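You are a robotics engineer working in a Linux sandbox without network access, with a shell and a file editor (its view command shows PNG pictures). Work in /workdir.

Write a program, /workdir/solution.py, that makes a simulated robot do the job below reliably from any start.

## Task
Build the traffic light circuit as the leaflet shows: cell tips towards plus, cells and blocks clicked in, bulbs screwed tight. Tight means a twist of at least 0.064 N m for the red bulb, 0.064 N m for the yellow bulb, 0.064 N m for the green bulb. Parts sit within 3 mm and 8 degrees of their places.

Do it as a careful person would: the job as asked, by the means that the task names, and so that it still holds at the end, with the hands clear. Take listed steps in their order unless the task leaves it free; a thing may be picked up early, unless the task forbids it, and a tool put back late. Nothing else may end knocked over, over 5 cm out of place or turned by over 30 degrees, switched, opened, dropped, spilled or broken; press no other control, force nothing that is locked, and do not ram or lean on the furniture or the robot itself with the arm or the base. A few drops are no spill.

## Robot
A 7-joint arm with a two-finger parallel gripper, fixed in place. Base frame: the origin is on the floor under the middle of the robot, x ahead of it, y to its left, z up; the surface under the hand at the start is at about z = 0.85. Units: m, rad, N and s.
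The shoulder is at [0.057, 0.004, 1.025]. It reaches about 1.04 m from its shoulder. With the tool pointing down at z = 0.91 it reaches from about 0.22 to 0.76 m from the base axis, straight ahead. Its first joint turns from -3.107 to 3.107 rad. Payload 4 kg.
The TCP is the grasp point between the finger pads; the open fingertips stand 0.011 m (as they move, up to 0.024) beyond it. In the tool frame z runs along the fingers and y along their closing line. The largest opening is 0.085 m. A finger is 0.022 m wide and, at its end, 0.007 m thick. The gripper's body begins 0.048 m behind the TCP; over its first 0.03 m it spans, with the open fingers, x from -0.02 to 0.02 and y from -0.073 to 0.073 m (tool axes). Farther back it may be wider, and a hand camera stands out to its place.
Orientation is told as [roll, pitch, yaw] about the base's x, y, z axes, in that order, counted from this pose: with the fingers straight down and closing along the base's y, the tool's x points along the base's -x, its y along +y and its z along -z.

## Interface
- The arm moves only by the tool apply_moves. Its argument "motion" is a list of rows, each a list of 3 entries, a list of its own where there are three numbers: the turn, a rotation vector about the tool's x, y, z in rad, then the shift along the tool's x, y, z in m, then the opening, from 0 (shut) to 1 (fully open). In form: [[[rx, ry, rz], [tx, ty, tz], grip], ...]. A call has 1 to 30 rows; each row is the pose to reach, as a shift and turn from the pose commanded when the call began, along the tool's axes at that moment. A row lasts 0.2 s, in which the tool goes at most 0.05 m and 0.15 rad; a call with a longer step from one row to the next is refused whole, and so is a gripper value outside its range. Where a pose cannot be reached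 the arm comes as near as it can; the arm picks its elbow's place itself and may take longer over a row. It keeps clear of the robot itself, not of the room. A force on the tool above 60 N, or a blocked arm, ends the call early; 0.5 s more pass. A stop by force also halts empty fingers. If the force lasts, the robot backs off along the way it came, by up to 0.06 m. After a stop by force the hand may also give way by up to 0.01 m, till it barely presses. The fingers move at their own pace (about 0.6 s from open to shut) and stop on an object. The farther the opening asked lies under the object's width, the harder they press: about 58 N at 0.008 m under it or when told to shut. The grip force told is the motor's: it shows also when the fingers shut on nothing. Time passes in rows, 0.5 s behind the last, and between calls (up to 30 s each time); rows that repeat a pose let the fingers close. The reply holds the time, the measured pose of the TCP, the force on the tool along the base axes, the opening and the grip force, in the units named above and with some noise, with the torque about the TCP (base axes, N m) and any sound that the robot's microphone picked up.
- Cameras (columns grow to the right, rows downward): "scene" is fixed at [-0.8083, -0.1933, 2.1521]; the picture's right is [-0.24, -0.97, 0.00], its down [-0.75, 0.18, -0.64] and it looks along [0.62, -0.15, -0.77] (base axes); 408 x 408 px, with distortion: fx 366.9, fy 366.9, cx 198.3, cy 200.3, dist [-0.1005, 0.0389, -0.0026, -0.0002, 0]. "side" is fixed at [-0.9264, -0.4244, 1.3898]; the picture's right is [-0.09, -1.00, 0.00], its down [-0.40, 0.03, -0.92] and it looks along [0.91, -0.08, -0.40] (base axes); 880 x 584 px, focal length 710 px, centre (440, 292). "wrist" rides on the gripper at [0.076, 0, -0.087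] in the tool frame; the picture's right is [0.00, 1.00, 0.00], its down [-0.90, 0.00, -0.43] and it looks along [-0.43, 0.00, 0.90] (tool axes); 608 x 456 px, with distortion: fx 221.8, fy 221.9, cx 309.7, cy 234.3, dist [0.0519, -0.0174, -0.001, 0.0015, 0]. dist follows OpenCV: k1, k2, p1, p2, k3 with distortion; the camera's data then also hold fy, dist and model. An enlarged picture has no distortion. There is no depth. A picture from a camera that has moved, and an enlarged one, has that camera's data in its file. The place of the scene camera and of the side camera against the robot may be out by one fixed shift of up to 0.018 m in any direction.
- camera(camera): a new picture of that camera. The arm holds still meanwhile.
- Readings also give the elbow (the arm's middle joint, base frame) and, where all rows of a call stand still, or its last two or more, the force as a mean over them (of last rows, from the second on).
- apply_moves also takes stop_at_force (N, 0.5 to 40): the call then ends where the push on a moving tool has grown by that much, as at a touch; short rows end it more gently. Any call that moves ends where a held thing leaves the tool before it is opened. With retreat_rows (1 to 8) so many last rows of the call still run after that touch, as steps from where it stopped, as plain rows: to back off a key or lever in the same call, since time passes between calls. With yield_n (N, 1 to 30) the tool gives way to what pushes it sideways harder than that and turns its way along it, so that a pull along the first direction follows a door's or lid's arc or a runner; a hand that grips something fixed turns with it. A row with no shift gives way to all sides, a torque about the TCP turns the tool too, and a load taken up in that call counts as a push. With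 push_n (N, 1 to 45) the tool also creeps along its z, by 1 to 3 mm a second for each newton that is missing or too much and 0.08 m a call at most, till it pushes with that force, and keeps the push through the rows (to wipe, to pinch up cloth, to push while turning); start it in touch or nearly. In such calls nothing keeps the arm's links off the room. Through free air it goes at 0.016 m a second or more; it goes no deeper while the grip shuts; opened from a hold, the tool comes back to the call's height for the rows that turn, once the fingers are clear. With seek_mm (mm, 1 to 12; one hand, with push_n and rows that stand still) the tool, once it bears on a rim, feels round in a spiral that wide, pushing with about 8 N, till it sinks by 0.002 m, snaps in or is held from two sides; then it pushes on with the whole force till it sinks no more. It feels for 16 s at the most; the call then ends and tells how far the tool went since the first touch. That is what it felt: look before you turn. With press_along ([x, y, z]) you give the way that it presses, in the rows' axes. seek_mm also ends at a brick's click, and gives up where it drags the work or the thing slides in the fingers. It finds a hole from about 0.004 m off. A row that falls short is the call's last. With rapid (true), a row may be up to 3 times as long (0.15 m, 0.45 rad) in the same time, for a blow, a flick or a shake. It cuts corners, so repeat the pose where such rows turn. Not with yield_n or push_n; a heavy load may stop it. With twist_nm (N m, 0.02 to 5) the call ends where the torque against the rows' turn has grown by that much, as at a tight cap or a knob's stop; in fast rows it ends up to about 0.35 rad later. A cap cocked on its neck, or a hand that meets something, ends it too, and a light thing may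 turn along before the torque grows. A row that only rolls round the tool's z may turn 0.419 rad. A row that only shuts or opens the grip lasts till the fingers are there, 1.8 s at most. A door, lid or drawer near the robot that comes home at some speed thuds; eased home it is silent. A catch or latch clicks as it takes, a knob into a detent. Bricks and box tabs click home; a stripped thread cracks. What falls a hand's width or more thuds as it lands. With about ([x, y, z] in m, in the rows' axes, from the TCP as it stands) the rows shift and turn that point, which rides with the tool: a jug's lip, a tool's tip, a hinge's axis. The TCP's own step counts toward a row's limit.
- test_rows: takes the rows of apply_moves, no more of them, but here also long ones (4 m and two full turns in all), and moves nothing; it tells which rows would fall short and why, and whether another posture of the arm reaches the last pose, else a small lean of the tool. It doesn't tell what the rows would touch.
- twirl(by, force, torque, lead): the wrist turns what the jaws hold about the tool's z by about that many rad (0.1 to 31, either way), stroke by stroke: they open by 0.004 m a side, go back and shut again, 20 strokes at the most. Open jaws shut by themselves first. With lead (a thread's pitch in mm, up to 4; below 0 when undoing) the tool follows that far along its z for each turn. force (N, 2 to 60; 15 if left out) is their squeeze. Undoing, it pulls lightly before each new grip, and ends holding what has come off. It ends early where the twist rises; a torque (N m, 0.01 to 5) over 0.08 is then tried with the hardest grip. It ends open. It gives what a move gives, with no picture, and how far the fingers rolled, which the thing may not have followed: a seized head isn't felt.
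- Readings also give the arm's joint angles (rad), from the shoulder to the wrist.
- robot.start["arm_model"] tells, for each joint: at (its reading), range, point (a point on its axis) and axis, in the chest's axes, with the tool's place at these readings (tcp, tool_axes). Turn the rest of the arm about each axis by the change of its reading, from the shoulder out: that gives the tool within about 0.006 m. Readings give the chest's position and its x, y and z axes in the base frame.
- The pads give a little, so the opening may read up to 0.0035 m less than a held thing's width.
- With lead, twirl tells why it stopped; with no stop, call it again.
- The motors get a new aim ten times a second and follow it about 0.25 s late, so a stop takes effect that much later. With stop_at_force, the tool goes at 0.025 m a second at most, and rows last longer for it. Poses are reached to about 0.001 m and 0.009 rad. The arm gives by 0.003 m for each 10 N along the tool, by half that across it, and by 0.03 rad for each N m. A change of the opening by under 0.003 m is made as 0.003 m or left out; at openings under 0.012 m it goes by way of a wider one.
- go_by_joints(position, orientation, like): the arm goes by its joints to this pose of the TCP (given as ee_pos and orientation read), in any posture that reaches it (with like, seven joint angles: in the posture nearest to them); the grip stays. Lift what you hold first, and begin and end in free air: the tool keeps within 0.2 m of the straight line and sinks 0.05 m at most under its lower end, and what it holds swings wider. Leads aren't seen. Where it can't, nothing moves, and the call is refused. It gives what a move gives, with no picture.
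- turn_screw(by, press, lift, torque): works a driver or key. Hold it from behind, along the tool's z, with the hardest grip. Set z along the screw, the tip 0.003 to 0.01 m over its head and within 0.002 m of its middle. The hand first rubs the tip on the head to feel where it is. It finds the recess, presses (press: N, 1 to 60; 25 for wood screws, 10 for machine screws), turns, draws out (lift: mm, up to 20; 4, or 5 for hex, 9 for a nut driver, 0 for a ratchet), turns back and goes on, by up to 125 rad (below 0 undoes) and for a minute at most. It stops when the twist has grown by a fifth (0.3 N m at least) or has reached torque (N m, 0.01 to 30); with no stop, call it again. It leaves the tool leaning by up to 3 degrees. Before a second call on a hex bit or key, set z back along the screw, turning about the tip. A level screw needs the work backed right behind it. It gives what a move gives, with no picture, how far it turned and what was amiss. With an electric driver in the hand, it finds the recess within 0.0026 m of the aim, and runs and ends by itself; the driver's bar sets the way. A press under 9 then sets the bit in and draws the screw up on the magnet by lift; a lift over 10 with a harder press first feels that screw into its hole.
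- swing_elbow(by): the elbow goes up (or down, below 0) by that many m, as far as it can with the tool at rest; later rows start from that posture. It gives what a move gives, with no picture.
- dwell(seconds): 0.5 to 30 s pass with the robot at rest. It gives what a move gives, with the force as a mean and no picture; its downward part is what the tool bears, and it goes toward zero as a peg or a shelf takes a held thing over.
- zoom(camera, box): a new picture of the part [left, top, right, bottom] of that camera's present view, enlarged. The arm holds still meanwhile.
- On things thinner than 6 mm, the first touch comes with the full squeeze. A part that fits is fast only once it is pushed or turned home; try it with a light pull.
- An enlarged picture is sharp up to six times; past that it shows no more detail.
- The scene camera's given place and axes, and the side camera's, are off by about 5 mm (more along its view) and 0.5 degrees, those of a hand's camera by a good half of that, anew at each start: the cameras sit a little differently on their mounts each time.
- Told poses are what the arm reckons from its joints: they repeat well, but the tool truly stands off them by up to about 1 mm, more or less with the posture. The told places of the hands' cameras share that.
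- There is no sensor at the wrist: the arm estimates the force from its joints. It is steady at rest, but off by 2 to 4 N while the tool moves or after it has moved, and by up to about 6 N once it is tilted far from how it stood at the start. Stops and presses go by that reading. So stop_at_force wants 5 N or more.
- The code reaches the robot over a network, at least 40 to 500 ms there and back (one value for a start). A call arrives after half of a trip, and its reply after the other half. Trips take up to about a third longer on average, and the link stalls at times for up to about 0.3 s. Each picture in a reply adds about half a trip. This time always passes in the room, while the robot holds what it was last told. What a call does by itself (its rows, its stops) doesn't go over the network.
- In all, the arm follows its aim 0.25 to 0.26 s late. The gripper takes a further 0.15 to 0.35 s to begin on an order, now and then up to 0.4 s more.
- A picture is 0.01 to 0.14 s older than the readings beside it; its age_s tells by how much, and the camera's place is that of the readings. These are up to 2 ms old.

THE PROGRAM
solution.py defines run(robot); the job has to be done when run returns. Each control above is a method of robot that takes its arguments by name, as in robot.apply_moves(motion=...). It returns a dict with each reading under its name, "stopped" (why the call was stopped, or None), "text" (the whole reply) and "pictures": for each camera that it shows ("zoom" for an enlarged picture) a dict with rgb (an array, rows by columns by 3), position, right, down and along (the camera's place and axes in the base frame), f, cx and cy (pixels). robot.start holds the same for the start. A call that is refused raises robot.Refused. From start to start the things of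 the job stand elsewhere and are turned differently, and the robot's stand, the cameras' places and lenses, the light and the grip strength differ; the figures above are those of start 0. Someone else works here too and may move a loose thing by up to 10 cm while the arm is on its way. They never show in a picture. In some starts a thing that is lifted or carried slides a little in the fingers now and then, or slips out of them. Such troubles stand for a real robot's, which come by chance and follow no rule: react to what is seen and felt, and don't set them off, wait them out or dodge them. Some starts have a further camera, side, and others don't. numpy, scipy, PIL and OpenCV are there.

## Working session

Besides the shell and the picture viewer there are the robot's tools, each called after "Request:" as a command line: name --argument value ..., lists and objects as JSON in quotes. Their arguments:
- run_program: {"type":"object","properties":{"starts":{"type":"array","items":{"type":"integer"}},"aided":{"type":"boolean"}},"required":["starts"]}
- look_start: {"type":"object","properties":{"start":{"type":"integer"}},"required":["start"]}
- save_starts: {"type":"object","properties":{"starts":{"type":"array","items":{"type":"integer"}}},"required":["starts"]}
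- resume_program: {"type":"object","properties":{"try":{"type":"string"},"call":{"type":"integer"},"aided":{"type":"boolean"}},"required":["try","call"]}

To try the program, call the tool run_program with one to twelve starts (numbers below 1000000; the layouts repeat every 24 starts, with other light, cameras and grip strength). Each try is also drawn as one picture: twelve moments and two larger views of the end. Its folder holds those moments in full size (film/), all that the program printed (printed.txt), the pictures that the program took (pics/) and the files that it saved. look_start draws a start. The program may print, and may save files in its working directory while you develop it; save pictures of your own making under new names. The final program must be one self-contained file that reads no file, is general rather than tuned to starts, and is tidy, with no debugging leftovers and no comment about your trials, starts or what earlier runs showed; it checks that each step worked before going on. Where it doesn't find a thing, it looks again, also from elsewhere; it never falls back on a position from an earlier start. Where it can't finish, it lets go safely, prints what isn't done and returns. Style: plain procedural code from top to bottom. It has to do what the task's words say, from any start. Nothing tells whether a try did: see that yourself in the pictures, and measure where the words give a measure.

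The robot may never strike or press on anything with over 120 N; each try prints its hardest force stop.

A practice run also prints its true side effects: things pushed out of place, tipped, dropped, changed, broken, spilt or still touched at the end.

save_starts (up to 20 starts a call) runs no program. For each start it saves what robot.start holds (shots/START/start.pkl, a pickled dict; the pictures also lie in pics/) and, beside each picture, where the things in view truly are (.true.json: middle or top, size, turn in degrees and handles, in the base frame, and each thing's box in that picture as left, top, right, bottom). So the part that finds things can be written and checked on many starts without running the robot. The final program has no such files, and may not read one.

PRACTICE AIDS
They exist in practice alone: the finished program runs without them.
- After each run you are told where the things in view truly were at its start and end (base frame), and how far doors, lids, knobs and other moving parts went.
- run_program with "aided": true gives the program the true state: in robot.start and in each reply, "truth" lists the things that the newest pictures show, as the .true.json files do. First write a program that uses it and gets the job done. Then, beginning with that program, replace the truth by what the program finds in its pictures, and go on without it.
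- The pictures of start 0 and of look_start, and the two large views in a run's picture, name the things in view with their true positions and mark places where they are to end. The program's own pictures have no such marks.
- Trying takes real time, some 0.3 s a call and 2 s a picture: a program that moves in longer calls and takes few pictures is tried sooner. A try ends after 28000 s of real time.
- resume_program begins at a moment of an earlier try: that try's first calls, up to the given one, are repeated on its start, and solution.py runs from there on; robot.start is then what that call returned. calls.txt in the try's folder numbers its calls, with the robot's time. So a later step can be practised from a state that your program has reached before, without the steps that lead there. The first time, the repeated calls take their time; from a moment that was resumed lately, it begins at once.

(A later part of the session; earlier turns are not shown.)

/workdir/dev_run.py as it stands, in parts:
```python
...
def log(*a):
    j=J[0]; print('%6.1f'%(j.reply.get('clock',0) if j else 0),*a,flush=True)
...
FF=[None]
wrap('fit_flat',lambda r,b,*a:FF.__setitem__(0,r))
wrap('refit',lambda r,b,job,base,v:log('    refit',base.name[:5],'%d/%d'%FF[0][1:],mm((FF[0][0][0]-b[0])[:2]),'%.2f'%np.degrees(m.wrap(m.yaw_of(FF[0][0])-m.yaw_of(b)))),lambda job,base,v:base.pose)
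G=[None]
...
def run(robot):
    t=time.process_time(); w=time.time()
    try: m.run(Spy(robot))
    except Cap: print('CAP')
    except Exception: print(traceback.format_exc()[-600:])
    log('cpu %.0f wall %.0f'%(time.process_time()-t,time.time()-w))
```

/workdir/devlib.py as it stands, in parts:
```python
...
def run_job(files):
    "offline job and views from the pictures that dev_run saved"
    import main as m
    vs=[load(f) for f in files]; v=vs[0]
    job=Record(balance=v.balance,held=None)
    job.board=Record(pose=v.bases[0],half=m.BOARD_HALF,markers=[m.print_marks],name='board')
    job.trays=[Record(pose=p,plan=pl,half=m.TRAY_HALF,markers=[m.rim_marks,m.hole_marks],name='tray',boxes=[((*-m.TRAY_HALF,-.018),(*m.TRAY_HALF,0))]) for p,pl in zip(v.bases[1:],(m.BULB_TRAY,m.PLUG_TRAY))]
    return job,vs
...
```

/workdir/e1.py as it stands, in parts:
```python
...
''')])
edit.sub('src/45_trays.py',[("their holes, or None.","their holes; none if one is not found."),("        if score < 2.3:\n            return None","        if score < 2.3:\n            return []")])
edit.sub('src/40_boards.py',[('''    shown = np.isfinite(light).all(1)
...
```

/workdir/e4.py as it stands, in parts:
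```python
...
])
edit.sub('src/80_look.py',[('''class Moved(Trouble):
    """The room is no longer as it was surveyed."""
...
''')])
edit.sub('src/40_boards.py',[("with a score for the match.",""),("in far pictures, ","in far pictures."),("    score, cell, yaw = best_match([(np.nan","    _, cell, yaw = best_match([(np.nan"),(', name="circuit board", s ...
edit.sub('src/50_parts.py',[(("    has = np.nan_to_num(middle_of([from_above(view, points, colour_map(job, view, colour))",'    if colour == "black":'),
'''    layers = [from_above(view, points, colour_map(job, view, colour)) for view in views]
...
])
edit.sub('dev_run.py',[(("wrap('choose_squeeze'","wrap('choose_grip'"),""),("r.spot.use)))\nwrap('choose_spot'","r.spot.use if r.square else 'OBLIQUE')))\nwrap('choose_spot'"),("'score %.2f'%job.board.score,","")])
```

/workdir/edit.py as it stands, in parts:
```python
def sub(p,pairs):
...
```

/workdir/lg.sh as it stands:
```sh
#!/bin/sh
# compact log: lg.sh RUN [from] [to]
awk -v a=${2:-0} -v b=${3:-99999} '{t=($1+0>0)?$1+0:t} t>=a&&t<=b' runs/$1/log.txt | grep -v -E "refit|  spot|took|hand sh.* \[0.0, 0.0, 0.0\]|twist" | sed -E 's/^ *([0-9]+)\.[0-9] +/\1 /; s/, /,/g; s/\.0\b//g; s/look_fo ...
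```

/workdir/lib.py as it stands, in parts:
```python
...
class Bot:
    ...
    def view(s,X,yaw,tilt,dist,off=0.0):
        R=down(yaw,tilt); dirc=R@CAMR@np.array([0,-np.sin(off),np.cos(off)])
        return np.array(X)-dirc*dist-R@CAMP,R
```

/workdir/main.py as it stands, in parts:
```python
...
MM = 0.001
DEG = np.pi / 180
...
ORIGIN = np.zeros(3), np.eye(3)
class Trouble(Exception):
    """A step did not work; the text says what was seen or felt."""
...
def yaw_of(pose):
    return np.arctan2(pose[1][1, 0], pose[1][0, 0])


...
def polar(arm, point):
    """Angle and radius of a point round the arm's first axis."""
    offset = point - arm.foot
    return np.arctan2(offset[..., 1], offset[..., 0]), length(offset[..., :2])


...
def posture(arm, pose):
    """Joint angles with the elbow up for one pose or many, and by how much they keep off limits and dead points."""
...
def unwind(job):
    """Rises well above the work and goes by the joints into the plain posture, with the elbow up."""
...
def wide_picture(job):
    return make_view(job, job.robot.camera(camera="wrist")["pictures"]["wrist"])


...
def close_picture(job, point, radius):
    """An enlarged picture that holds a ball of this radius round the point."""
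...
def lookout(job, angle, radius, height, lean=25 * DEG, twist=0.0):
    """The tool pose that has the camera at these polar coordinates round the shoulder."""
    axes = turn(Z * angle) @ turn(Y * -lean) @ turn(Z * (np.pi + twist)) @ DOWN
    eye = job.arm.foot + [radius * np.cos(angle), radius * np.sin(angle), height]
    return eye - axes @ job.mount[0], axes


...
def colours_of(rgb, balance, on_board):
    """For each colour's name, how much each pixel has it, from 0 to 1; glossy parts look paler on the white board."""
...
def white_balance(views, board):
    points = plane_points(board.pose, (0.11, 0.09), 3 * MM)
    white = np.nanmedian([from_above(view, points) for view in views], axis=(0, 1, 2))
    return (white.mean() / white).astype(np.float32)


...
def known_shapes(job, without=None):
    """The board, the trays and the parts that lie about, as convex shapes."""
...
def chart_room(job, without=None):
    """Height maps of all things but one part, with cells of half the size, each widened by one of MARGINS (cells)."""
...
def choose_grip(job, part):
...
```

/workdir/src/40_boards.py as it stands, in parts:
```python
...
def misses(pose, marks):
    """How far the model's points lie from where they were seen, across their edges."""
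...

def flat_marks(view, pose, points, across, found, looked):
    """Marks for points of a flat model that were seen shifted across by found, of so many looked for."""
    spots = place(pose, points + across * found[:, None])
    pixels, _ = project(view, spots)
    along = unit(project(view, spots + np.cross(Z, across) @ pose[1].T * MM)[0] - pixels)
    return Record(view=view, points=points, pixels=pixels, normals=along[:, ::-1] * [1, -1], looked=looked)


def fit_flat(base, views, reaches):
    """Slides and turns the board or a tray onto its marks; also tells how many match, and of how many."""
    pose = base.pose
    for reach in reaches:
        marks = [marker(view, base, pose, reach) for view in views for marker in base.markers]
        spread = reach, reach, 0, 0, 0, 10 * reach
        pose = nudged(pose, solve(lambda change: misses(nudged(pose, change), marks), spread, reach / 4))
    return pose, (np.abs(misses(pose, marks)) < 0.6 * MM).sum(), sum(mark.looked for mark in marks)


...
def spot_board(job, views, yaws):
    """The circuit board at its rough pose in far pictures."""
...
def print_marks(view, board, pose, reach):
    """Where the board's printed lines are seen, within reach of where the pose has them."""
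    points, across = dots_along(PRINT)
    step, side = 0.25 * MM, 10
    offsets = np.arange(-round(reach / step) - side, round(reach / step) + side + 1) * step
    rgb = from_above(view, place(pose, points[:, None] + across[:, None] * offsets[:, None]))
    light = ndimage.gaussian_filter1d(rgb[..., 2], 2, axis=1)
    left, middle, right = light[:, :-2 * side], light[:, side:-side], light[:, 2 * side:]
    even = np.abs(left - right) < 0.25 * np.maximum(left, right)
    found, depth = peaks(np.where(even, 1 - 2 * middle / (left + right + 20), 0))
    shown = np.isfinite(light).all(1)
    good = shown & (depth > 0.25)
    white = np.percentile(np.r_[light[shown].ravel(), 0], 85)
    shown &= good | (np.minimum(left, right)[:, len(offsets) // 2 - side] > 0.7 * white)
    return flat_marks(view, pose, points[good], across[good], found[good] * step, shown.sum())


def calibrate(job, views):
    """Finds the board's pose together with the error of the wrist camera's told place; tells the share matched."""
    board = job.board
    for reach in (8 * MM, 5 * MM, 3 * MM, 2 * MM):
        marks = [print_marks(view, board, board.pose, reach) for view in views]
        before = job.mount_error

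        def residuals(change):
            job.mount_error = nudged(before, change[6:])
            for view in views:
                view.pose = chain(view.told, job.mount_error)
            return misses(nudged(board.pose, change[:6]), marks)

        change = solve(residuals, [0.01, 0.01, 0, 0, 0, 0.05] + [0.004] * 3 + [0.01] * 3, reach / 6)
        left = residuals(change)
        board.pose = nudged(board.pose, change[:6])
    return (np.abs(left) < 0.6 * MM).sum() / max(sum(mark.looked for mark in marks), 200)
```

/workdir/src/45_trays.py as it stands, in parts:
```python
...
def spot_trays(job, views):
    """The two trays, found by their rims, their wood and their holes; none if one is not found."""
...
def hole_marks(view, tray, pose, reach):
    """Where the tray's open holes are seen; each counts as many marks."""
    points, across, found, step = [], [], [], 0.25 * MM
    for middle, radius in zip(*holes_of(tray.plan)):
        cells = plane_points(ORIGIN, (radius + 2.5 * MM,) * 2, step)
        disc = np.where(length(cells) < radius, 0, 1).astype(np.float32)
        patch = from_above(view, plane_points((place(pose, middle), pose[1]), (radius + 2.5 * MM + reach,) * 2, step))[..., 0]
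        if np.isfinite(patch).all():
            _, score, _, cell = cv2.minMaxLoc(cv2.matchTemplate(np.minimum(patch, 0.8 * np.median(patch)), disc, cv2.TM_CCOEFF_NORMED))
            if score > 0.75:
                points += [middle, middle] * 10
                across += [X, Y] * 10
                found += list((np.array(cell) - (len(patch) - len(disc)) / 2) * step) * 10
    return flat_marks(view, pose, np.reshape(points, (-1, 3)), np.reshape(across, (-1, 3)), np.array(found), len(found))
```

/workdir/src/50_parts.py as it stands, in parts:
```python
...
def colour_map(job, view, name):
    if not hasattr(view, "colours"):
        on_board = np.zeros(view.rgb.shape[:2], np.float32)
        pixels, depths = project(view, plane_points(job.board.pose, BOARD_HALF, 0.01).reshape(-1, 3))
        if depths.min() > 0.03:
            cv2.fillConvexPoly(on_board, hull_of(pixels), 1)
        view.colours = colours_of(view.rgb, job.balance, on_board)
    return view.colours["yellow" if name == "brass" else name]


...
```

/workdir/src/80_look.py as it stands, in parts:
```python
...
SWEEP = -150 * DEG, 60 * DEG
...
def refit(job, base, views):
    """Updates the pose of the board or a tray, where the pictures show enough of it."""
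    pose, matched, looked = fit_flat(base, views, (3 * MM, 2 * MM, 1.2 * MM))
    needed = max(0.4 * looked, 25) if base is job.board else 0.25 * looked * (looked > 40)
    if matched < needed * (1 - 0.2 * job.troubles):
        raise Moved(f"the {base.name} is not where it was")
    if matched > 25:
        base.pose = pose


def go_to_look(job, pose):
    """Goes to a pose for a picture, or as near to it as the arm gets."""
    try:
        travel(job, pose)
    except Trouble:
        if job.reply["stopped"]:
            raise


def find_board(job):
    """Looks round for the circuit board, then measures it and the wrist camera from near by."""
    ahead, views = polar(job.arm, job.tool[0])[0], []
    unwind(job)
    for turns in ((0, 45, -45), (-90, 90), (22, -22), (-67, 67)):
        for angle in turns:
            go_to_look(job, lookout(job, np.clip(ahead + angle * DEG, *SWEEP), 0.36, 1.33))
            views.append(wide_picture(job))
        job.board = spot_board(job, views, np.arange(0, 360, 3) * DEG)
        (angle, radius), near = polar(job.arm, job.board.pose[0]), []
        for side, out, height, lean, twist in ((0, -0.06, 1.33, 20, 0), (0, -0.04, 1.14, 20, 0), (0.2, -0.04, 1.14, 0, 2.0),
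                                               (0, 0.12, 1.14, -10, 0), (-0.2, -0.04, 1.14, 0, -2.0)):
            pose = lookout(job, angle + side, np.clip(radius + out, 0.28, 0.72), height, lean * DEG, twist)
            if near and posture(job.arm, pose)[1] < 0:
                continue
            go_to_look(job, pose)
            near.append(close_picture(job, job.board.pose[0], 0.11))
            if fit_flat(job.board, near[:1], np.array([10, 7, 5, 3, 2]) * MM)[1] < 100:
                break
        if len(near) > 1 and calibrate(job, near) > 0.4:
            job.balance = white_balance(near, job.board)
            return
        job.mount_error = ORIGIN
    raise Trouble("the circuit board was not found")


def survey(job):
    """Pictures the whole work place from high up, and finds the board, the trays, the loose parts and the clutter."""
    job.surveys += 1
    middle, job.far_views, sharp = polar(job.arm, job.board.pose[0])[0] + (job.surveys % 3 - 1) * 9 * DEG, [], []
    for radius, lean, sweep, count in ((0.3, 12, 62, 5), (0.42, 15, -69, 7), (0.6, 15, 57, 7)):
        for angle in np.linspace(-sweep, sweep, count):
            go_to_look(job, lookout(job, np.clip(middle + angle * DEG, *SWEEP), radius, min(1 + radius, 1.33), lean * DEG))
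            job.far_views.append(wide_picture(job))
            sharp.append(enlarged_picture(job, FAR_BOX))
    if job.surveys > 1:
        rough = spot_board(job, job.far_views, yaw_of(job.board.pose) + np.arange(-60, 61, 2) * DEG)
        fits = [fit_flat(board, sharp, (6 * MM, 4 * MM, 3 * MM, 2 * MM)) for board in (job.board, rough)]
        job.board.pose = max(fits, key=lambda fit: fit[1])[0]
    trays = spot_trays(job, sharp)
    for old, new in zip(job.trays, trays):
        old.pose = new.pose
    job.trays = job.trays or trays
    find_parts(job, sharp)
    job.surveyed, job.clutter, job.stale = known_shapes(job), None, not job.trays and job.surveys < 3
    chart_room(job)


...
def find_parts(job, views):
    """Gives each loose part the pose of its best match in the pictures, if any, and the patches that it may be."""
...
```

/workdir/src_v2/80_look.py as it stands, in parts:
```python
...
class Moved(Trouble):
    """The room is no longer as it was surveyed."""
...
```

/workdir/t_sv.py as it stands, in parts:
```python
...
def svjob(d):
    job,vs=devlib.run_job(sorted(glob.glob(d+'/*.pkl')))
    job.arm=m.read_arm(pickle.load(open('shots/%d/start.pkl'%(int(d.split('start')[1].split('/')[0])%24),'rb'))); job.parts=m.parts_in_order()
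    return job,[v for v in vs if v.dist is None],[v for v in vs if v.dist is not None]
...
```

View /workdir/pics/m.png

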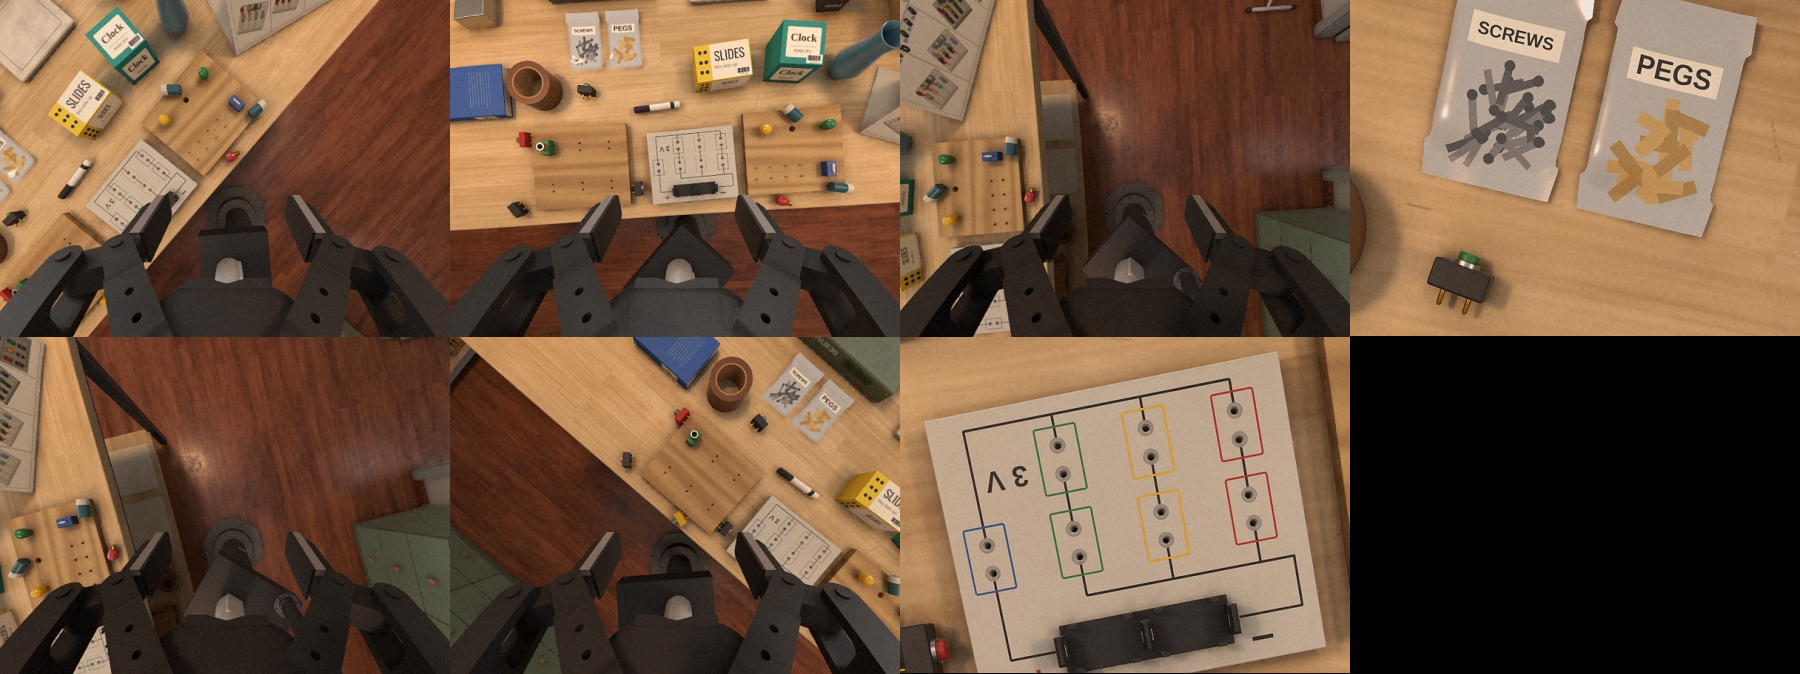

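```bash
cd /workdir && cat > e5.py <<'E'
from edit import sub
sub('src/40_boards.py',[
('''def flat_marks(view, pose, points, across, found, looked):
    """Marks for points of a flat model that were seen shifted across by found, of so many looked for."""''',
'''def flat_marks(view, pose, points, across, found, sought):
    """Marks for points of a flat model that were seen shifted across by found; sought has across for all looked for."""'''),
('''normals=along[:, ::-1] * [1, -1], looked=looked)''','''normals=along[:, ::-1] * [1, -1],
                  ways=np.abs(across[:, :2]), looked=np.abs(sought[:, :2]).sum(0))


def tally(pose, marks):
    """How many marks match the pose, and how many were looked for, each counted across x and across y."""
    return (np.abs(misses(pose, marks)) < 0.6 * MM) @ np.vstack([mark.ways for mark in marks]), sum(mark.looked for mark in marks)'''),
('''"""Slides and turns the board or a tray onto its marks; also tells how many match, and of how many."""''','''"""Slides and turns the board or a tray onto its marks; also gives their tally."""'''),
('''    return pose, (np.abs(misses(pose, marks)) < 0.6 * MM).sum(), sum(mark.looked for mark in marks)''','''    return (pose, *tally(pose, marks))'''),
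('found[good] * step, shown.sum())','found[good] * step, across[shown])'),
('''        left = residuals(change)
''','''        residuals(change)
'''),
('''    return (np.abs(left) < 0.6 * MM).sum() / max(sum(mark.looked for mark in marks), 200)''','''    matched, looked = tally(board.pose, marks)
    return (matched / np.maximum(looked, 100)).min()'''),
])
sub('src/45_trays.py',[
('found[good] * step, shown.sum())','found[good] * step, across[shown])'),
('''    return flat_marks(view, pose, np.reshape(points, (-1, 3)), np.reshape(across, (-1, 3)), np.array(found), len(found))''',
'''    across = np.reshape(across, (-1, 3))
    return flat_marks(view, pose, np.reshape(points, (-1, 3)), across, np.array(found), across)'''),
])
sub('src/50_parts.py',[
('''        view.colours = colours_of(view.rgb, job.balance, on_board)
    return view.colours["yellow" if name == "brass" else name]''',
'''        view.colours = {key: np.uint8(255 * has + 0.5) for key, has in colours_of(view.rgb, job.balance, on_board).items()}
    return view.colours["yellow" if name == "brass" else name] * np.float32(1 / 255)'''),
])
sub('src/80_look.py',[
(('''    needed = max(0.4 * looked''','''def go_to_look'''),
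'''    if base is job.board:
        firmness = min(matched.sum() / 25, *((matched + 3) / (0.4 * looked + 3)))
    else:
        firmness = 4 * matched.sum() / looked.sum() if looked.sum() > 40 else 1
    if firmness < 1 - 0.1 * job.troubles:
        raise Moved(f"the {base.name} is not where it was")
    if matched.sum() > 25:
        base.pose = pose


def spot_board_again(job, views, sharp, yaws):
    """Fits the board from where it was and from where the views suggest; tells how many marks the better fit matches."""
    fits = [fit_flat(board, sharp, np.array([8, 6, 4, 3, 2]) * MM) for board in (job.board, spot_board(job, views, yaws))]
    job.board.pose, matched, _ = max(fits, key=lambda fit: fit[1].sum())
    return matched.sum()


'''),
(('''def find_board''','''def survey'''),
'''def picture_board(job, side, out, height, lean, twist):
    """A picture of the board from this far to its side and beyond it; None if the arm has no posture for that."""
    angle, radius = polar(job.arm, job.board.pose[0])
    pose = lookout(job, angle + side, np.clip(radius + out, 0.3, 0.72), height, lean * DEG, twist)
    if height < 1.3 and posture(job.arm, pose)[1] < 0:
        return None
    go_to_look(job, pose)
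    return close_picture(job, job.board.pose[0], 0.16 if height > 1.3 else 0.11)


def find_board(job):
    """Looks round for the circuit board, then measures it and the wrist camera from near by."""
    ahead, views, yaws = polar(job.arm, job.tool[0])[0], [], np.arange(0, 360, 3) * DEG
    unwind(job)
    for turns in ((0, 45, -45), (-90, 90), (22, -22), (-67, 67)):
        for angle in turns:
            go_to_look(job, lookout(job, np.clip(ahead + angle * DEG, *SWEEP), 0.32, 1.33, 15 * DEG))
            views.append(wide_picture(job))
        job.board = spot_board(job, views, yaws)
        near = [picture_board(job, 0, -0.04, 1.33, 12, 0)]
        if spot_board_again(job, near, near, yaws) < 100:
            continue
        near += [picture_board(job, *way) for way in ((0, -0.04, 1.14, 20, 0), (0.2, -0.04, 1.14, 0, 2.0),
                                                      (0, 0.12, 1.14, -10, 0), (-0.2, -0.04, 1.14, 0, -2.0))]
        near = [view for view in near if view]
        if calibrate(job, near) > 0.65:
            job.balance = white_balance(near, job.board)
            return
        job.mount_error = ORIGIN
    raise Trouble("the circuit board was not found")


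'''),
(('''    if job.surveys > 1:
''','''    trays = spot_trays'''),'''    spot_board_again(job, job.far_views, sharp, yaw_of(job.board.pose) + np.arange(-60, 61, 2) * DEG)
'''),
])
sub('dev_run.py',[("'%d/%d'%FF[0][1:]","'%d/%d %d/%d'%(FF[0][1][0],FF[0][2][0],FF[0][1][1],FF[0][2][1])"),
("log('cpu %.0f wall %.0f'%(time.process_time()-t,time.time()-w))","import resource; log('cpu %.0f wall %.0f mem %d'%(time.process_time()-t,time.time()-w,resource.getrusage(0).ru_maxrss/1024))")])
E
cat edit.py; python3 e5.py && ./mkdev.sh && cat > t_dir.py <<'E'
import sys,glob,numpy as np,main as m,devlib
for run in sys.argv[1:]:
    out=[]
    for f in sorted(glob.glob(f'runs/{run}/d*_seat_0.pkl')):
        for g in (f, '%s/d%03d_hand_0.pkl'%(f.rsplit('/',1)[0],int(f.split('/d')[-1][:3])-1)):
            if not glob.glob(g): continue
            job,vs=devlib.run_job([g]); p,a,b=m.fit_flat(job.board,vs,(.003,.002,.0012))
            out.append('%s:%.1f'%(g.split('/d')[-1][:5],min(a.sum()/25,*((a+3)/(.4*b+3)))))
    print(run,' '.join(out))
E
python3 t_dir.py 025_start7 025_start24 025_start26 023_start5 023_start8
```

```text
def sub(p,pairs):
    s=open(p).read()
    for a,b in pairs:
        if isinstance(a,tuple):
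            i=s.index(a[0]); j=s.index(a[1],i) if a[1] else len(s); s=s[:i]+b+s[j:]
        else:
            assert a in s,(p,a); s=s.replace(a,b)
    open(p,'w').write(s)
025_start7 005_s:1.0 004_h:1.0 022_s:0.8 021_h:0.8 032_s:1.0 031_h:1.0 042_s:1.0 041_h:0.9 059_s:1.3 058_h:1.4 064_s:1.9 063_h:1.7 077_s:2.1 076_h:2.4 086_s:2.2 085_h:2.3 091_s:1.6 090_h:2.1 104_s:1.8 103_h:2.1 105_s:2.0 110_s:1.9 109_h:2.0 111_s:1.8 116_s:1.5 115_h:2.0 117_s:2.0 130_s:2.0 129_h:2.2 139_s:2.0 138_h:2.1 152_s:1.8 151_h:2.1 155_s:2.0
025_start24 005_s:2.2 004_h:2.3 010_s:1.4 009_h:1.6 015_s:1.5 014_h:1.7 020_s:2.2 019_h:2.3 033_s:2.1 032_h:2.2 038_s:1.5 037_h:1.9 043_s:1.6 042_h:1.5 044_s:2.1 049_s:1.5 048_h:1.7 050_s:2.1 055_s:1.6 054_h:2.1 056_s:2.0 061_s:1.6 060_h:1.7 074_s:1.7 073_h:1.5 087_s:0.8 086_h:1.1
025_start26 005_s:2.2 004_h:2.3 010_s:1.3 009_h:1.4 015_s:1.5 014_h:1.7 020_s:2.1 019_h:2.3 025_s:2.0 024_h:2.2 030_s:1.5 029_h:1.9 035_s:1.6 034_h:1.5 036_s:2.1 041_s:1.3 040_h:1.6 042_s:2.1 047_s:1.7 046_h:2.1 048_s:1.9 061_s:1.5 060_h:1.7 074_s:1.6 073_h:1.5 079_s:1.0 078_h:1.0
023_start5 005_s:2.2 004_h:2.3 014_s:1.3 013_h:1.5 020_s:1.6 019_h:1.7 025_s:2.2 024_h:2.3 030_s:2.0 029_h:2.2 035_s:1.3 034_h:1.6 040_s:1.3 039_h:1.3 041_s:2.1 054_s:2.1 053_h:2.1 055_s:2.1 070_s:1.6 069_h:2.2 071_s:1.8 084_s:1.8 083_h:1.5 101_s:1.5 100_h:1.3 106_s:1.0 105_h:1.0
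023_start8 009_s:2.2 008_h:2.3 018_s:2.2 017_h:2.3 027_s:1.4 026_h:1.7 057_s:2.2 056_h:2.3 071_s:2.0 070_h:2.3 076_s:1.5 075_h:1.9 089_s:1.7 088_h:1.8 090_s:2.1 095_s:1.9 094_h:2.0 096_s:2.1 109_s:1.7 108_h:2.1 110_s:1.9 123_s:1.4 122_h:1.5 136_s:1.5 135_h:1.6 141_s:0.9 140_h:0.9
```

```bash
cd /workdir && cat > e6.py <<'E'
from edit import sub
sub('src/40_boards.py',[
('''def flat_marks(view, pose, points, across, found, sought):
    """Marks for points of a flat model that were seen shifted across by found; sought has across for all looked for."""''',
'''def flat_marks(view, pose, points, across, found, looked):
    """Marks for points of a flat model that were seen shifted across by found, of so many looked for."""'''),
(('''normals=along[:, ::-1] * [1, -1],
''','''def fit_flat'''),'''normals=along[:, ::-1] * [1, -1], looked=looked)


def tally(pose, marks):
    """How many marks match the pose, and how many were looked for."""
    return (np.abs(misses(pose, marks)) < 0.6 * MM).sum(), sum(mark.looked for mark in marks)


'''),
('found[good] * step, across[shown])','found[good] * step, shown.sum())'),
('''    return (matched / np.maximum(looked, 100)).min()''','''    return matched / max(looked, 200)'''),
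])
sub('src/45_trays.py',[
('found[good] * step, across[shown])','found[good] * step, shown.sum())'),
('''    across = np.reshape(across, (-1, 3))
    return flat_marks(view, pose, np.reshape(points, (-1, 3)), across, np.array(found), across)''',
'''    return flat_marks(view, pose, np.reshape(points, (-1, 3)), np.reshape(across, (-1, 3)), np.array(found), len(found))'''),
])
sub('src/80_look.py',[
(('''    if base is job.board:
''','''def spot_board_again'''),'''    needed = max(0.4 * looked, 25) if base is job.board else 0.25 * looked * (looked > 40)
    if matched < needed * (1 - 0.2 * job.troubles):
        raise Moved(f"the {base.name} is not where it was")
    if matched > 25:
        base.pose = pose


'''),
('key=lambda fit: fit[1].sum())\n    return matched.sum()','key=lambda fit: fit[1])\n    return matched'),
('if calibrate(job, near) > 0.65','if calibrate(job, near) > 0.7'),
])
sub('dev_run.py',[("'%d/%d %d/%d'%(FF[0][1][0],FF[0][2][0],FF[0][1][1],FF[0][2][1])","'%d/%d'%FF[0][1:]")])
E
python3 e6.py && ./mkdev.sh && ./lg.sh 025_start24 | grep -E "grip|SOUGHT|^[a-z]|survey|NOTHING|HEARD|SHORT|UNW" | tr '\n' ';' ; echo; ./lg.sh 025_start26 | grep -E "grip|SOUGHT|^[a-z]|survey|NOTHING|HEARD|SHORT|UNW" | tr '\n' ';'; grep -h -E "twirl|twist" runs/025_start{7,24,26}/log.txt | cut -c1-30 | awk '{printf "%s %s; ",$2,$3}'
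cat > t_mem.py <<'E'
import sys,resource,main as m,t_sv,numpy as np
def mem(t): print(t,resource.getrusage(0).ru_maxrss//1024,end='; ')
mem('start'); job,sharp,wide=t_sv.svjob('runs/025_start24/sv1'); mem('views')
m.spot_board(job,wide,np.arange(0,360,3)*m.DEG); mem('board'); job.trays=m.spot_trays(job,sharp); mem('trays')
job.board.boxes=[((*-m.BOARD_HALF,-.02),(*m.BOARD_HALF,0))]
m.find_parts(job,sharp); mem('parts'); job.surveyed=m.known_shapes(job); job.clutter=None; job.far_views=wide; m.chart_room(job); mem('room'); job.troubles=0
for p in job.parts[:7]: m.choose_grip(job,p)
mem('grip'); print([p.pose is not None for p in job.parts])
E
python3 t_mem.py
```

```text
6 UNWIND from [-1.32,0.16,0.41,1.24,-0.06,1.75,-1.43] to [-1.56,-0.27,0.06,1.62,0.02,1.35,-0.02];113 survey [[91.4,-503.7],[509.7,-100.5]] missing [];158 grip 1.2 w26 -1/0 m5 > fit;203 grip 2.8 w26 +2/0 m3 > fit;251 grip 0 w24 +0/0 m5 > fit;314 grip 0 w24 +0/0 m5 > fit;372 grip 5.5 w24 -6/1 m4 > lay;415 grip 2.7 w24 +52/0 m5 > stand;470 grip 0 w24 +0/0 m5 > fit;531 grip 0 w24 +0/0 m5 > fit;584 grip 0 w27 -0/0 m5 > fit;701 grip 0 w27 -0/0 m5 > fit;825 grip 0 w27 +0/0 m5 > fit;951 grip 0 w24 -0/0 m5 > fit;1002 grip 4.9 w40 +11/1 m4 > lay;1045 grip 2.9 w40 +60/0 m5 > stand;1095 grip 0 w24 -0/0 m5 > fit;1148 grip 4.4 w40 -0/0 m5 > lay;1192 grip 2.9 w40 -37/0 m5 > stand;1241 grip 0 w24 -0/0 m5 > fit;
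7 UNWIND from [-0.81,0.25,0.37,1.36,-0.09,1.55,-1.97] to [-1.06,-0.26,0.02,1.61,0,1.35,-0];89 survey [[135.1,-556.9],[577.4,-133.2]] missing [];137 grip 1.5 w26 +2/0 m4 > fit;180 grip 1.2 w26 +3/0 m5 > fit;221 grip 0 w24 +0/0 m5 > fit;272 grip 0 w24 -0/0 m5 > fit;314 grip 0 w24 -0/0 m5 > fit;359 grip 0 w24 -0/0 m5 > fit;402 grip 0 w27 -0/0 m5 > fit;510 grip 0 w27 +0/0 m5 > fit;541 SOUGHT left 4.1 [-0.8,0.5,-7.2] it sank and bears again,or is held from t ;631 grip 0 w27 +0/0 m5 > fit;750 grip 4.3 w40 +2/1 m5 > lay;800 grip 3 w40 +53/2 m5 > stand;841 grip 0 w24 +0/0 m5 > fit;875 grip 3 w40 -38/3 m5 > stand;919 grip 3 w40 +61/0 m5 > stand;965 grip 0 w24 +0/0 m5 > fit;1002 grip 0 w24 -0/0 m5 > fit;twirl 12.147; twist 0.09; twist 0.18; twirl 12.339; twist 0.09; twist 0.29; twirl 12.339; twist 0.09; twist 0.29; twirl 12.147; twist 0.13; twirl 12.147; twist 0.09; twist 0.21; twirl 12.147; twist 0.01; twist 0.32; twirl 12.147; twist 0.16; twirl 12.147; twist 0.09; twist 0.19; twirl 12.165; twist 0.10; twist 0.19; start 78; views 114; board 251; trays 292; parts 331; room 389; grip 390; [True, True, True, True, True, True, True, True, True, True, True, True]
```

```bash
cd /workdir
(nohup sh -c 'for i in $(seq 1 400); do free -m | awk "NR==2{printf \"%s \",\$3}"; ps -eo rss,comm --sort=-rss | awk "NR>1&&NR<10{printf \"%d:%s \",\$1/1024,\$2}"; echo; sleep 20; done' > /tmp/mem.log 2>&1 &)
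```

```text
(no output)
```

Request:
run_program --starts '[16,25,28,30,33,34]' --aided true

```text
start 16: the program ran to its end; ended at 1244 s after 729 calls; force stops 0; side effects: none; picture: runs/026_start16/film.png
truly, at the start (base frame, m): circuit board middle [0.445, -0.375, 0.871], turned -135.0 degrees; round cell middle [0.305, -0.787, 0.863], turned -153.0 degrees; round cell middle [0.197, -0.48, 0.881], turned 55.0 degrees; fuse block middle [0.145, -0.598, 0.875], turned -135.0 degrees; red bulb holder middle [0.807, -0.2, 0.865], turned -45.0 degrees; yellow bulb holder middle [0.577, -0.306, 0.866], turned -135.0 degrees; green bulb holder middle [0.746, -0.152, 0.879], turned -135.0 degrees; red bulb middle [0.283, -0.622, 0.877], turned -135.0 degrees; yellow bulb middle [0.306, -0.44, 0.864], turned 163.0 degrees; green bulb middle [0.384, -0.617, 0.864], turned 29.0 degrees; red button block middle [0.555, -0.188, 0.876], turned -135.0 degrees; yellow button block middle [0.668, -0.074, 0.876], turned -135.0 degrees; green button block middle [0.514, -0.119, 0.865], turned 120.0 degrees; bulb board middle [0.24, -0.58, 0.862], turned -135.0 degrees; big barcoded slide box middle [0.537, -0.622, 0.877], turned -131.0 degrees; board marker middle [0.604, -0.435, 0.859], turned 49.0 degrees
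truly, at the end (base frame, m): circuit board middle [0.445, -0.375, 0.871], turned -135.0 degrees; round cell middle [0.514, -0.403, 0.887], turned -135.0 degrees; round cell middle [0.473, -0.444, 0.887], turned -135.0 degrees; fuse block middle [0.377, -0.441, 0.878], turned -135.0 degrees; red bulb holder middle [0.504, -0.314, 0.883], turned -135.0 degrees; yellow bulb holder middle [0.462, -0.356, 0.883], turned 45.0 degrees; green bulb holder middle [0.419, -0.398, 0.882], turned -135.0 degrees; red bulb middle [0.504, -0.314, 0.916], turned 111.0 degrees; yellow bulb middle [0.462, -0.356, 0.916], turned -154.0 degrees; green bulb middle [0.419, -0.398, 0.915], turned -33.0 degrees; red button block middle [0.465, -0.274, 0.88], turned -135.0 degrees; yellow button block middle [0.422, -0.316, 0.88], turned -135.0 degrees; green button block middle [0.38, -0.359, 0.88], turned -135.0 degrees; bulb board middle [0.24, -0.579, 0.862], turned -135.0 degrees; board marker middle [0.604, -0.435, 0.859], turned 49.0 degrees; big barcoded slide box middle [0.537, -0.622, 0.877], turned -131.0 degrees
The circuit is built.

start 25: the program ran to its end; ended at 1277 s after 744 calls; force stops 0; side effects: none; picture: runs/026_start25/film.png
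truly, at the start (base frame, m): circuit board middle [0.375, -0.375, 0.871], turned -135.0 degrees; round cell middle [0.143, -0.6, 0.881], turned -51.0 degrees; round cell middle [0.249, -0.451, 0.863], turned -43.0 degrees; fuse block middle [0.064, -0.597, 0.875], turned -133.0 degrees; red bulb holder middle [0.61, -0.216, 0.879], turned -147.0 degrees; yellow bulb holder middle [0.543, -0.259, 0.879], turned -147.0 degrees; green bulb holder middle [0.705, -0.038, 0.862], turned 113.0 degrees; red bulb middle [0.202, -0.617, 0.877], turned -133.0 degrees; yellow bulb middle [0.254, -0.71, 0.864], turned 154.0 degrees; green bulb middle [0.147, -0.676, 0.877], turned -133.0 degrees; red button block middle [0.483, -0.167, 0.876], turned -147.0 degrees; yellow button block middle [0.617, -0.08, 0.876], turned -147.0 degrees; green button block middle [0.541, -0.013, 0.862], turned -40.0 degrees; plug block board middle [0.58, -0.17, 0.859], turned -147.0 degrees
truly, at the end (base frame, m): circuit board middle [0.375, -0.375, 0.871], turned -135.0 degrees; round cell middle [0.402, -0.444, 0.887], turned -135.0 degrees; round cell middle [0.443, -0.403, 0.887], turned -135.0 degrees; fuse block middle [0.306, -0.441, 0.878], turned -135.0 degrees; red bulb holder middle [0.434, -0.314, 0.882], turned -135.0 degrees; yellow bulb holder middle [0.391, -0.356, 0.882], turned -135.0 degrees; green bulb holder middle [0.349, -0.399, 0.882], turned -135.0 degrees; red bulb middle [0.434, -0.313, 0.915], turned -89.0 degrees; yellow bulb middle [0.391, -0.356, 0.915], turned -71.0 degrees; green bulb middle [0.349, -0.399, 0.915], turned 114.0 degrees; red button block middle [0.394, -0.274, 0.88], turned -135.0 degrees; yellow button block middle [0.352, -0.316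, 0.88], turned 45.0 degrees; green button block middle [0.309, -0.359, 0.88], turned 45.0 degrees; bulb board middle [0.159, -0.576, 0.862], turned -133.0 degrees; board marker middle [0.534, -0.435, 0.859], turned 49.0 degrees; big barcoded slide box middle [0.467, -0.622, 0.877], turned -131.0 degrees
green button block: the circuit board is not where it was
The circuit is built.

start 28: the program ran to its end; ended at 2350 s after 1626 calls; force stops 0; side effects: none; picture: runs/026_start28/film.png
truly, at the start (base frame, m): circuit board middle [0.319, -0.246, 0.871], turned -129.0 degrees; round cell middle [0.33, -0.526, 0.863], turned -134.0 degrees; round cell middle [0.086, -0.35, 0.881], turned 4.0 degrees; fuse block middle [0.142, -0.65, 0.862], turned -26.0 degrees; red bulb holder middle [0.737, -0.066, 0.862], turned 112.0 degrees; yellow bulb holder middle [0.527, -0.159, 0.879], turned -135.0 degrees; green bulb holder middle [0.64, -0.046, 0.879], turned -135.0 degrees; red bulb middle [0.161, -0.51, 0.877], turned -134.0 degrees; yellow bulb middle [0.217, -0.453, 0.877], turned -134.0 degrees; green bulb middle [0.105, -0.568, 0.877], turned -134.0 degrees; red button block middle [0.449, -0.081, 0.876], turned -135.0 degrees; yellow button block middle [0.562, 0.032, 0.876], turned -135.0 degrees; green button block middle [0.538, 0.123, 0.862], turned -1.0 degrees; board marker middle [0.498, -0.329, 0.859], turned 49.0 degrees; plug block board middle [0.544, -0.064, 0.859], turned -135.0 degrees; big barcoded slide box middle [0.431, -0.516, 0.877], turned -131.0 degrees
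truly, at the end (base frame, m): circuit board middle [0.319, -0.246, 0.871], turned -129.0 degrees; round cell middle [0.354, -0.311, 0.887], turned -129.0 degrees; round cell middle [0.391, -0.266, 0.887], turned -129.0 degrees; fuse block middle [0.258, -0.319, 0.878], turned -129.0 degrees; red bulb holder middle [0.371, -0.179, 0.883], turned 51.0 degrees; yellow bulb holder middle [0.334, -0.226, 0.882], turned -129.0 degrees; green bulb holder middle [0.296, -0.272, 0.882], turned 51.0 degrees; red bulb middle [0.371, -0.179, 0.915], turned -60.0 degrees; yellow bulb middle [0.334, -0.225, 0.915], turned 161.0 degrees; green bulb middle [-0.021, -0.22, 0.058], turned -50.0 degrees; red button block middle [0.328, -0.144, 0.88], turned -129.0 degrees; yellow button block middle [0.29, -0.19, 0.88], turned 51.0 degrees; green button block middle [0.252, -0.237, 0.88], turned -129.0 degrees; bulb board middle [0.118, -0.467, 0.862], turned -134.0 degrees
 it is not where it was looked for
green bulb: it is not where it was looked for
green bulb: it is not where it was looked for
green bulb: it is not where it was looked for
green bulb: it is not where it was looked for
green bulb: it is not where it was looked for
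green bulb: it is not where it was looked for
green bulb: it is not where it was looked for
green bulb: it is not where it was looked for
green bulb: it is not where it was looked for
green bulb: it is not where it was looked for
green bulb: it is not where it was looked for
green bulb: it is not where it was looked for
green bulb: it is not where it was looked for
green bulb: it is not where it was looked for
Not done: green bulb

start 30: the program ran to its end; ended at 1360 s after 739 calls; force stops 0; side effects: none; picture: runs/026_start30/film.png
truly, at the start (base frame, m): circuit board middle [0.446, -0.314, 0.871], turned -141.0 degrees; round cell middle [0.195, -0.558, 0.881], turned 47.0 degrees; round cell middle [0.37, -0.515, 0.881], turned 162.0 degrees; fuse block middle [0.129, -0.52, 0.875], turned -134.0 degrees; red bulb holder middle [0.712, -0.139, 0.879], turned -133.0 degrees; yellow bulb holder middle [0.658, -0.198, 0.879], turned -133.0 degrees; green bulb holder middle [0.744, -0.223, 0.865], turned -52.0 degrees; red bulb middle [0.267, -0.543, 0.877], turned -134.0 degrees; yellow bulb middle [0.323, -0.486, 0.877], turned -134.0 degrees; green bulb middle [0.211, -0.6, 0.877], turned -134.0 degrees; red button block middle [0.577, -0.124, 0.876], turned -133.0 degrees; yellow button block middle [0.591, 0.034, 0.862], turned 141.0 degrees; green button block middle [0.631, -0.065, 0.876], turned -133.0 degrees; bulb board middle [0.224, -0.501, 0.862], turned -134.0 degrees
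truly, at the end (base frame, m): circuit board middle [0.446, -0.314, 0.871], turned -141.0 degrees; round cell middle [0.512, -0.349, 0.887], turned -140.0 degrees; round cell middle [0.467, -0.385, 0.888], turned -141.0 degrees; fuse block middle [0.371, -0.373, 0.878], turned -141.0 degrees; red bulb holder middle [0.511, -0.259, 0.882], turned -141.0 degrees; yellow bulb holder middle [0.464, -0.297, 0.882], turned -141.0 degrees; green bulb holder middle [0.418, -0.335, 0.882], turned -141.0 degrees; red bulb middle [0.511, -0.259, 0.915], turned -107.0 degrees; yellow bulb middle [0.464, -0.297, 0.915], turned 139.0 degrees; green bulb middle [0.418, -0.334, 0.915], turned 176.0 degrees; red button block middle [0.475, -0.216, 0.88], turned -141.0 degrees; yellow button block middle [0.429, -0.254, 0.88], turned -141.0 degrees; green button block middle [0.382, -0.292, 0.88], turned -140.0 degrees; bulb board middle [0.224, -0.501, 0.862], turned -134.0 degrees; big barcoded slide box middle [0.537, -0.552, 0.877], turned -131.0 degrees; board marker middle [0.604, -0.364, 0.859], turned 49.0 degrees
The circuit is built.

start 33: the program ran to its end; ended at 1208 s after 684 calls; force stops 0; side effects: none; picture: runs/026_start33/film.png
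truly, at the start (base frame, m): circuit board middle [0.36, -0.277, 0.871], turned -131.0 degrees; round cell middle [0.234, -0.346, 0.863], turned 143.0 degrees; round cell middle [0.056, -0.561, 0.881], turned -46.0 degrees; fuse block middle [0.074, -0.527, 0.875], turned -135.0 degrees; red bulb holder middle [0.633, -0.151, 0.879], turned -134.0 degrees; yellow bulb holder middle [0.577, -0.208, 0.879], turned -134.0 degrees; green bulb holder middle [0.689, -0.094, 0.879], turned -134.0 degrees; red bulb middle [0.241, -0.644, 0.864], turned 126.0 degrees; yellow bulb middle [0.414, -0.472, 0.864], turned -75.0 degrees; green bulb middle [0.308, -0.558, 0.862], turned 53.0 degrees; red button block middle [0.499, -0.131, 0.876], turned -134.0 degrees; yellow button block middle [0.502, 0.009, 0.862], turned 133.0 degrees; green button block middle [0.555, -0.074, 0.876], turned -134.0 degrees; bulb board middle [0.17, -0.509, 0.862], turned -135.0 degrees
truly, at the end (base frame, m): circuit board middle [0.36, -0.277, 0.871], turned -131.0 degrees; round cell middle [0.393, -0.344, 0.887], turned -131.0 degrees; round cell middle [0.431, -0.3, 0.887], turned -131.0 degrees; fuse block middle [0.297, -0.348, 0.878], turned -131.0 degrees; red bulb holder middle [0.414, -0.212, 0.882], turned -131.0 degrees; yellow bulb holder middle [0.375, -0.257, 0.883], turned -131.0 degrees; green bulb holder middle [0.336, -0.303, 0.882], turned -131.0 degrees; red bulb middle [0.414, -0.212, 0.915], turned 104.0 degrees; yellow bulb middle [0.375, -0.257, 0.916], turned 163.0 degrees; green bulb middle [0.336, -0.303, 0.915], turned -175.0 degrees; red button block middle [0.372, -0.175, 0.88], turned -131.0 degrees; yellow button block middle [0.332, -0.22, 0.88],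 turned 49.0 degrees; green button block middle [0.293, -0.266, 0.88], turned -131.0 degrees; bulb board middle [0.17, -0.509, 0.862], turned -135.0 degrees
The circuit is built.

start 34: the program ran to its end; ended at 1091 s after 722 calls; force stops 0; side effects: none; picture: runs/026_start34/film.png
truly, at the start (base frame, m): circuit board middle [0.413, -0.042, 0.871], turned -84.0 degrees; round cell middle [0.319, -0.222, 0.881], turned -131.0 degrees; round cell middle [0.501, -0.341, 0.881], turned -178.0 degrees; fuse block middle [0.375, -0.42, 0.875], turned -90.0 degrees; red bulb holder middle [0.573, 0.324, 0.862], turned -172.0 degrees; yellow bulb holder middle [0.485, 0.16, 0.879], turned -90.0 degrees; green bulb holder middle [0.659, 0.189, 0.862], turned 177.0 degrees; red bulb middle [0.574, -0.215, 0.864], turned 74.0 degrees; yellow bulb middle [0.49, -0.26, 0.877], turned -90.0 degrees; green bulb middle [0.49, -0.42, 0.877], turned -90.0 degrees; red button block middle [0.302, 0.368, 0.865], turned 171.0 degrees; yellow button block middle [0.375, 0.32, 0.876], turned -90.0 degrees; green button block middle [0.457, 0.434, 0.862], turned 93.0 degrees; board marker middle [0.585, 0.02, 0.859], turned 94.0 degrees; big barcoded slide box middle [0.67, -0.16, 0.877], turned -86.0 degrees; bulb board middle [0.43, -0.34, 0.862], turned -90.0 degrees
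truly, at the end (base frame, m): circuit board middle [0.414, -0.042, 0.871], turned -84.0 degrees; round cell middle [0.479, -0.007, 0.887], turned -83.0 degrees; round cell middle [0.484, -0.064, 0.887], turned -83.0 degrees; fuse block middle [0.421, -0.137, 0.878], turned 97.0 degrees; red bulb holder middle [0.404, 0.042, 0.882], turned 96.0 degrees; yellow bulb holder middle [0.409, -0.017, 0.882], turned -84.0 degrees; green bulb holder middle [0.415, -0.077, 0.882], turned 96.0 degrees; red bulb middle [0.496, -0.336, 0.882], turned 87.0 degrees; yellow bulb middle [0.49, -0.26, 0.878], turned -90.0 degrees; green bulb middle [0.49, -0.42, 0.878], turned -63.0 degrees; red button block middle [0.298, 0.368, 0.865], turned 167.0 degrees; yellow button block middle [0.371, 0.317, 0.876], turned -89.0 degrees; green button block middle [0.457, 0.434, 0.862], turned 93.0 degrees; bulb board middle [0.43, -0.34, 0.862], turned -90.0 degrees; clock box middle [0.68, -0.34, 0.89], turned -98.0 degrees; flower vase middle [0.65, -0.49, 0.915], turned 90.0 degrees
red bulb: it no longer lies as it did
red bulb: the fingers met something on the way down
red bulb: it is not where it was looked for
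red bulb: the fingers met something on the way down
red bulb: the fingers met something on the way down
red bulb: the fingers met something on the way down
red bulb: the fingers met something on the way down
red bulb: it does not go onto its place on the tray
red bulb: it does not go onto its place on the tray
red bulb: it does not go onto its place on the tray
Stopped: the arm did not get there: out of reach
Not done: red bulb, yellow bulb, green bulb, red button block, yellow button block, green button block
```

```bash
cd /workdir; sort -n /tmp/mem.log | tail -1; for s in 16 25 28 30 33 34; do tail -1 runs/026_start$s/log.txt; done; ./lg.sh 026_start28 | grep -n "green bulb" | head -3; ./lg.sh 026_start28 | awk '/seated yellow bulb True fast/{f=1} f' | head -40
```

```text
3398 556:python3.13 553:python3.13 552:python3.13 551:python3.13 549:python3.13 535:python3.13 20:python3.13 18:process_api 
1244.0 cpu 112 wall 1538 mem 551
1277.1 cpu 124 wall 1549 mem 571
2349.5 cpu 519 wall 2953 mem 587
1359.6 cpu 120 wall 1584 mem 556
1208.3 cpu 116 wall 1472 mem 552
1090.8 cpu 166 wall 1342 mem 582
100:995 LF green bulb True sh0.55 v537 tilt22 r0.57 [1.3,0.1,1.8] err[2,-2,2] tt0 d070
106:1024 seated green bulb False c0.28 dz5.8 err[149,-40,49] tt106 d074
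108:1035 inspect green bulb NOT IN [0,0,0] 0deg sh0.20 c0.22 d075
974 seated yellow bulb True fast c0.93 dz1.3 err[0,0,0] tt0 d069
995 LF green bulb True sh0.55 v537 tilt22 r0.57 [1.3,0.1,1.8] err[2,-2,2] tt0 d070
995 grip 0.1 w27 +22/0 m5 > fit
1004 reached sh0.60 [-0.7,-0.3,-0.3] d071
1005 hand sh0.58 [0.8,0,0.9] [0,-0.1,0] err[2,-3,1] tt0 d072
1016 touch left 9.3 [-1,0,2] 
1022 SOUGHT left 2.9 [3.9,0.5,-9.4] it sank and bears again,or is held from t 
1024 seated green bulb False c0.28 dz5.8 err[149,-40,49] tt106 d074
1029 HEARD thud
1035 inspect green bulb NOT IN [0,0,0] 0deg sh0.20 c0.22 d075
1043 LF green bulb False green holder sh0.59 v944 tilt6 r0.36 [-1.2,-2.1,-40.6] d076
green bulb: it is not where it was looked for
1114 survey [[117.6,-466.4],[545.7,-63.3]] missing ['green bulb']
1151 LF green bulb False sh0.16 v-3 tilt12 r0.50 [-9,5.6,-4.7] d077
green bulb: it is not where it was looked for
1229 survey [[117.6,-466.3],[545.8,-63.3]] missing ['green bulb']
green bulb: it is not where it was looked for
1327 survey [[117.7,-466.2],[545.6,-63.2]] missing ['green bulb']
1365 LF green bulb False sh0.17 v-16 tilt5 r0.50 [-7.4,6,-1.4] d078
green bulb: it is not where it was looked for
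1441 survey [[117.6,-466.4],[545.6,-63.4]] missing ['green bulb']
green bulb: it is not where it was looked for
1545 survey [[117.7,-466.3],[545.6,-63.3]] missing ['green bulb']
green bulb: it is not where it was looked for
1596 SHORT n: row 6 (row 6: the arm would meet the robot's body; short by 0.031 m and 0.122 rad) [-1.5,-0.6,-0.6,1.5,-0.
1598 SHORT n: row 2 (row 2: the arm would meet the robot's body; short by 0.006 m and 0.017 rad) [-1.5,-0.7,-0.6,1.6,-0.
1600 SHORT n: row 1 (row 1: the arm would meet the robot's body; short by 0.008 m and 0 rad) [-1.5,-0.7,-0.6,1.6,-0.6,2.
1607 UNWIND from [-1.5,-0.67,-0.56,1.59,-0.64,2.05,1.12] to [0.39,-0.26,-0.01,1.61,-0.01,1.35,0.02]
1655 survey [[117.7,-466.2],[545.7,-63.2]] missing ['green bulb']
1693 LF green bulb False green holder sh0.26 v9 tilt81 r0.50 [-10.9,2.8,-6.6] d079
green bulb: it is not where it was looked for
1765 survey [[117.7,-466.5],[545.9,-63.2]] missing ['green bulb']
green bulb: it is not where it was looked for
1872 survey [[117.8,-466.3],[545.7,-63.3]] missing ['green bulb']
green bulb: it is not where it was looked for
1973 survey [[117.7,-466.2],[545.7,-63.2]] missing ['green bulb']
2011 LF green bulb False sh0.15 v-25 tilt16 r0.50 [-8.6,3.9,-0.2] d080
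green bulb: it is not where it was looked for
2083 survey [[117.7,-466.4],[545.8,-63.3]] missing ['green bulb']
2123 LF red button True sh0.81 v1365 tilt1 r0.40 [-0.8,0.9,0.6] err[1,0,1] tt0 d081
```

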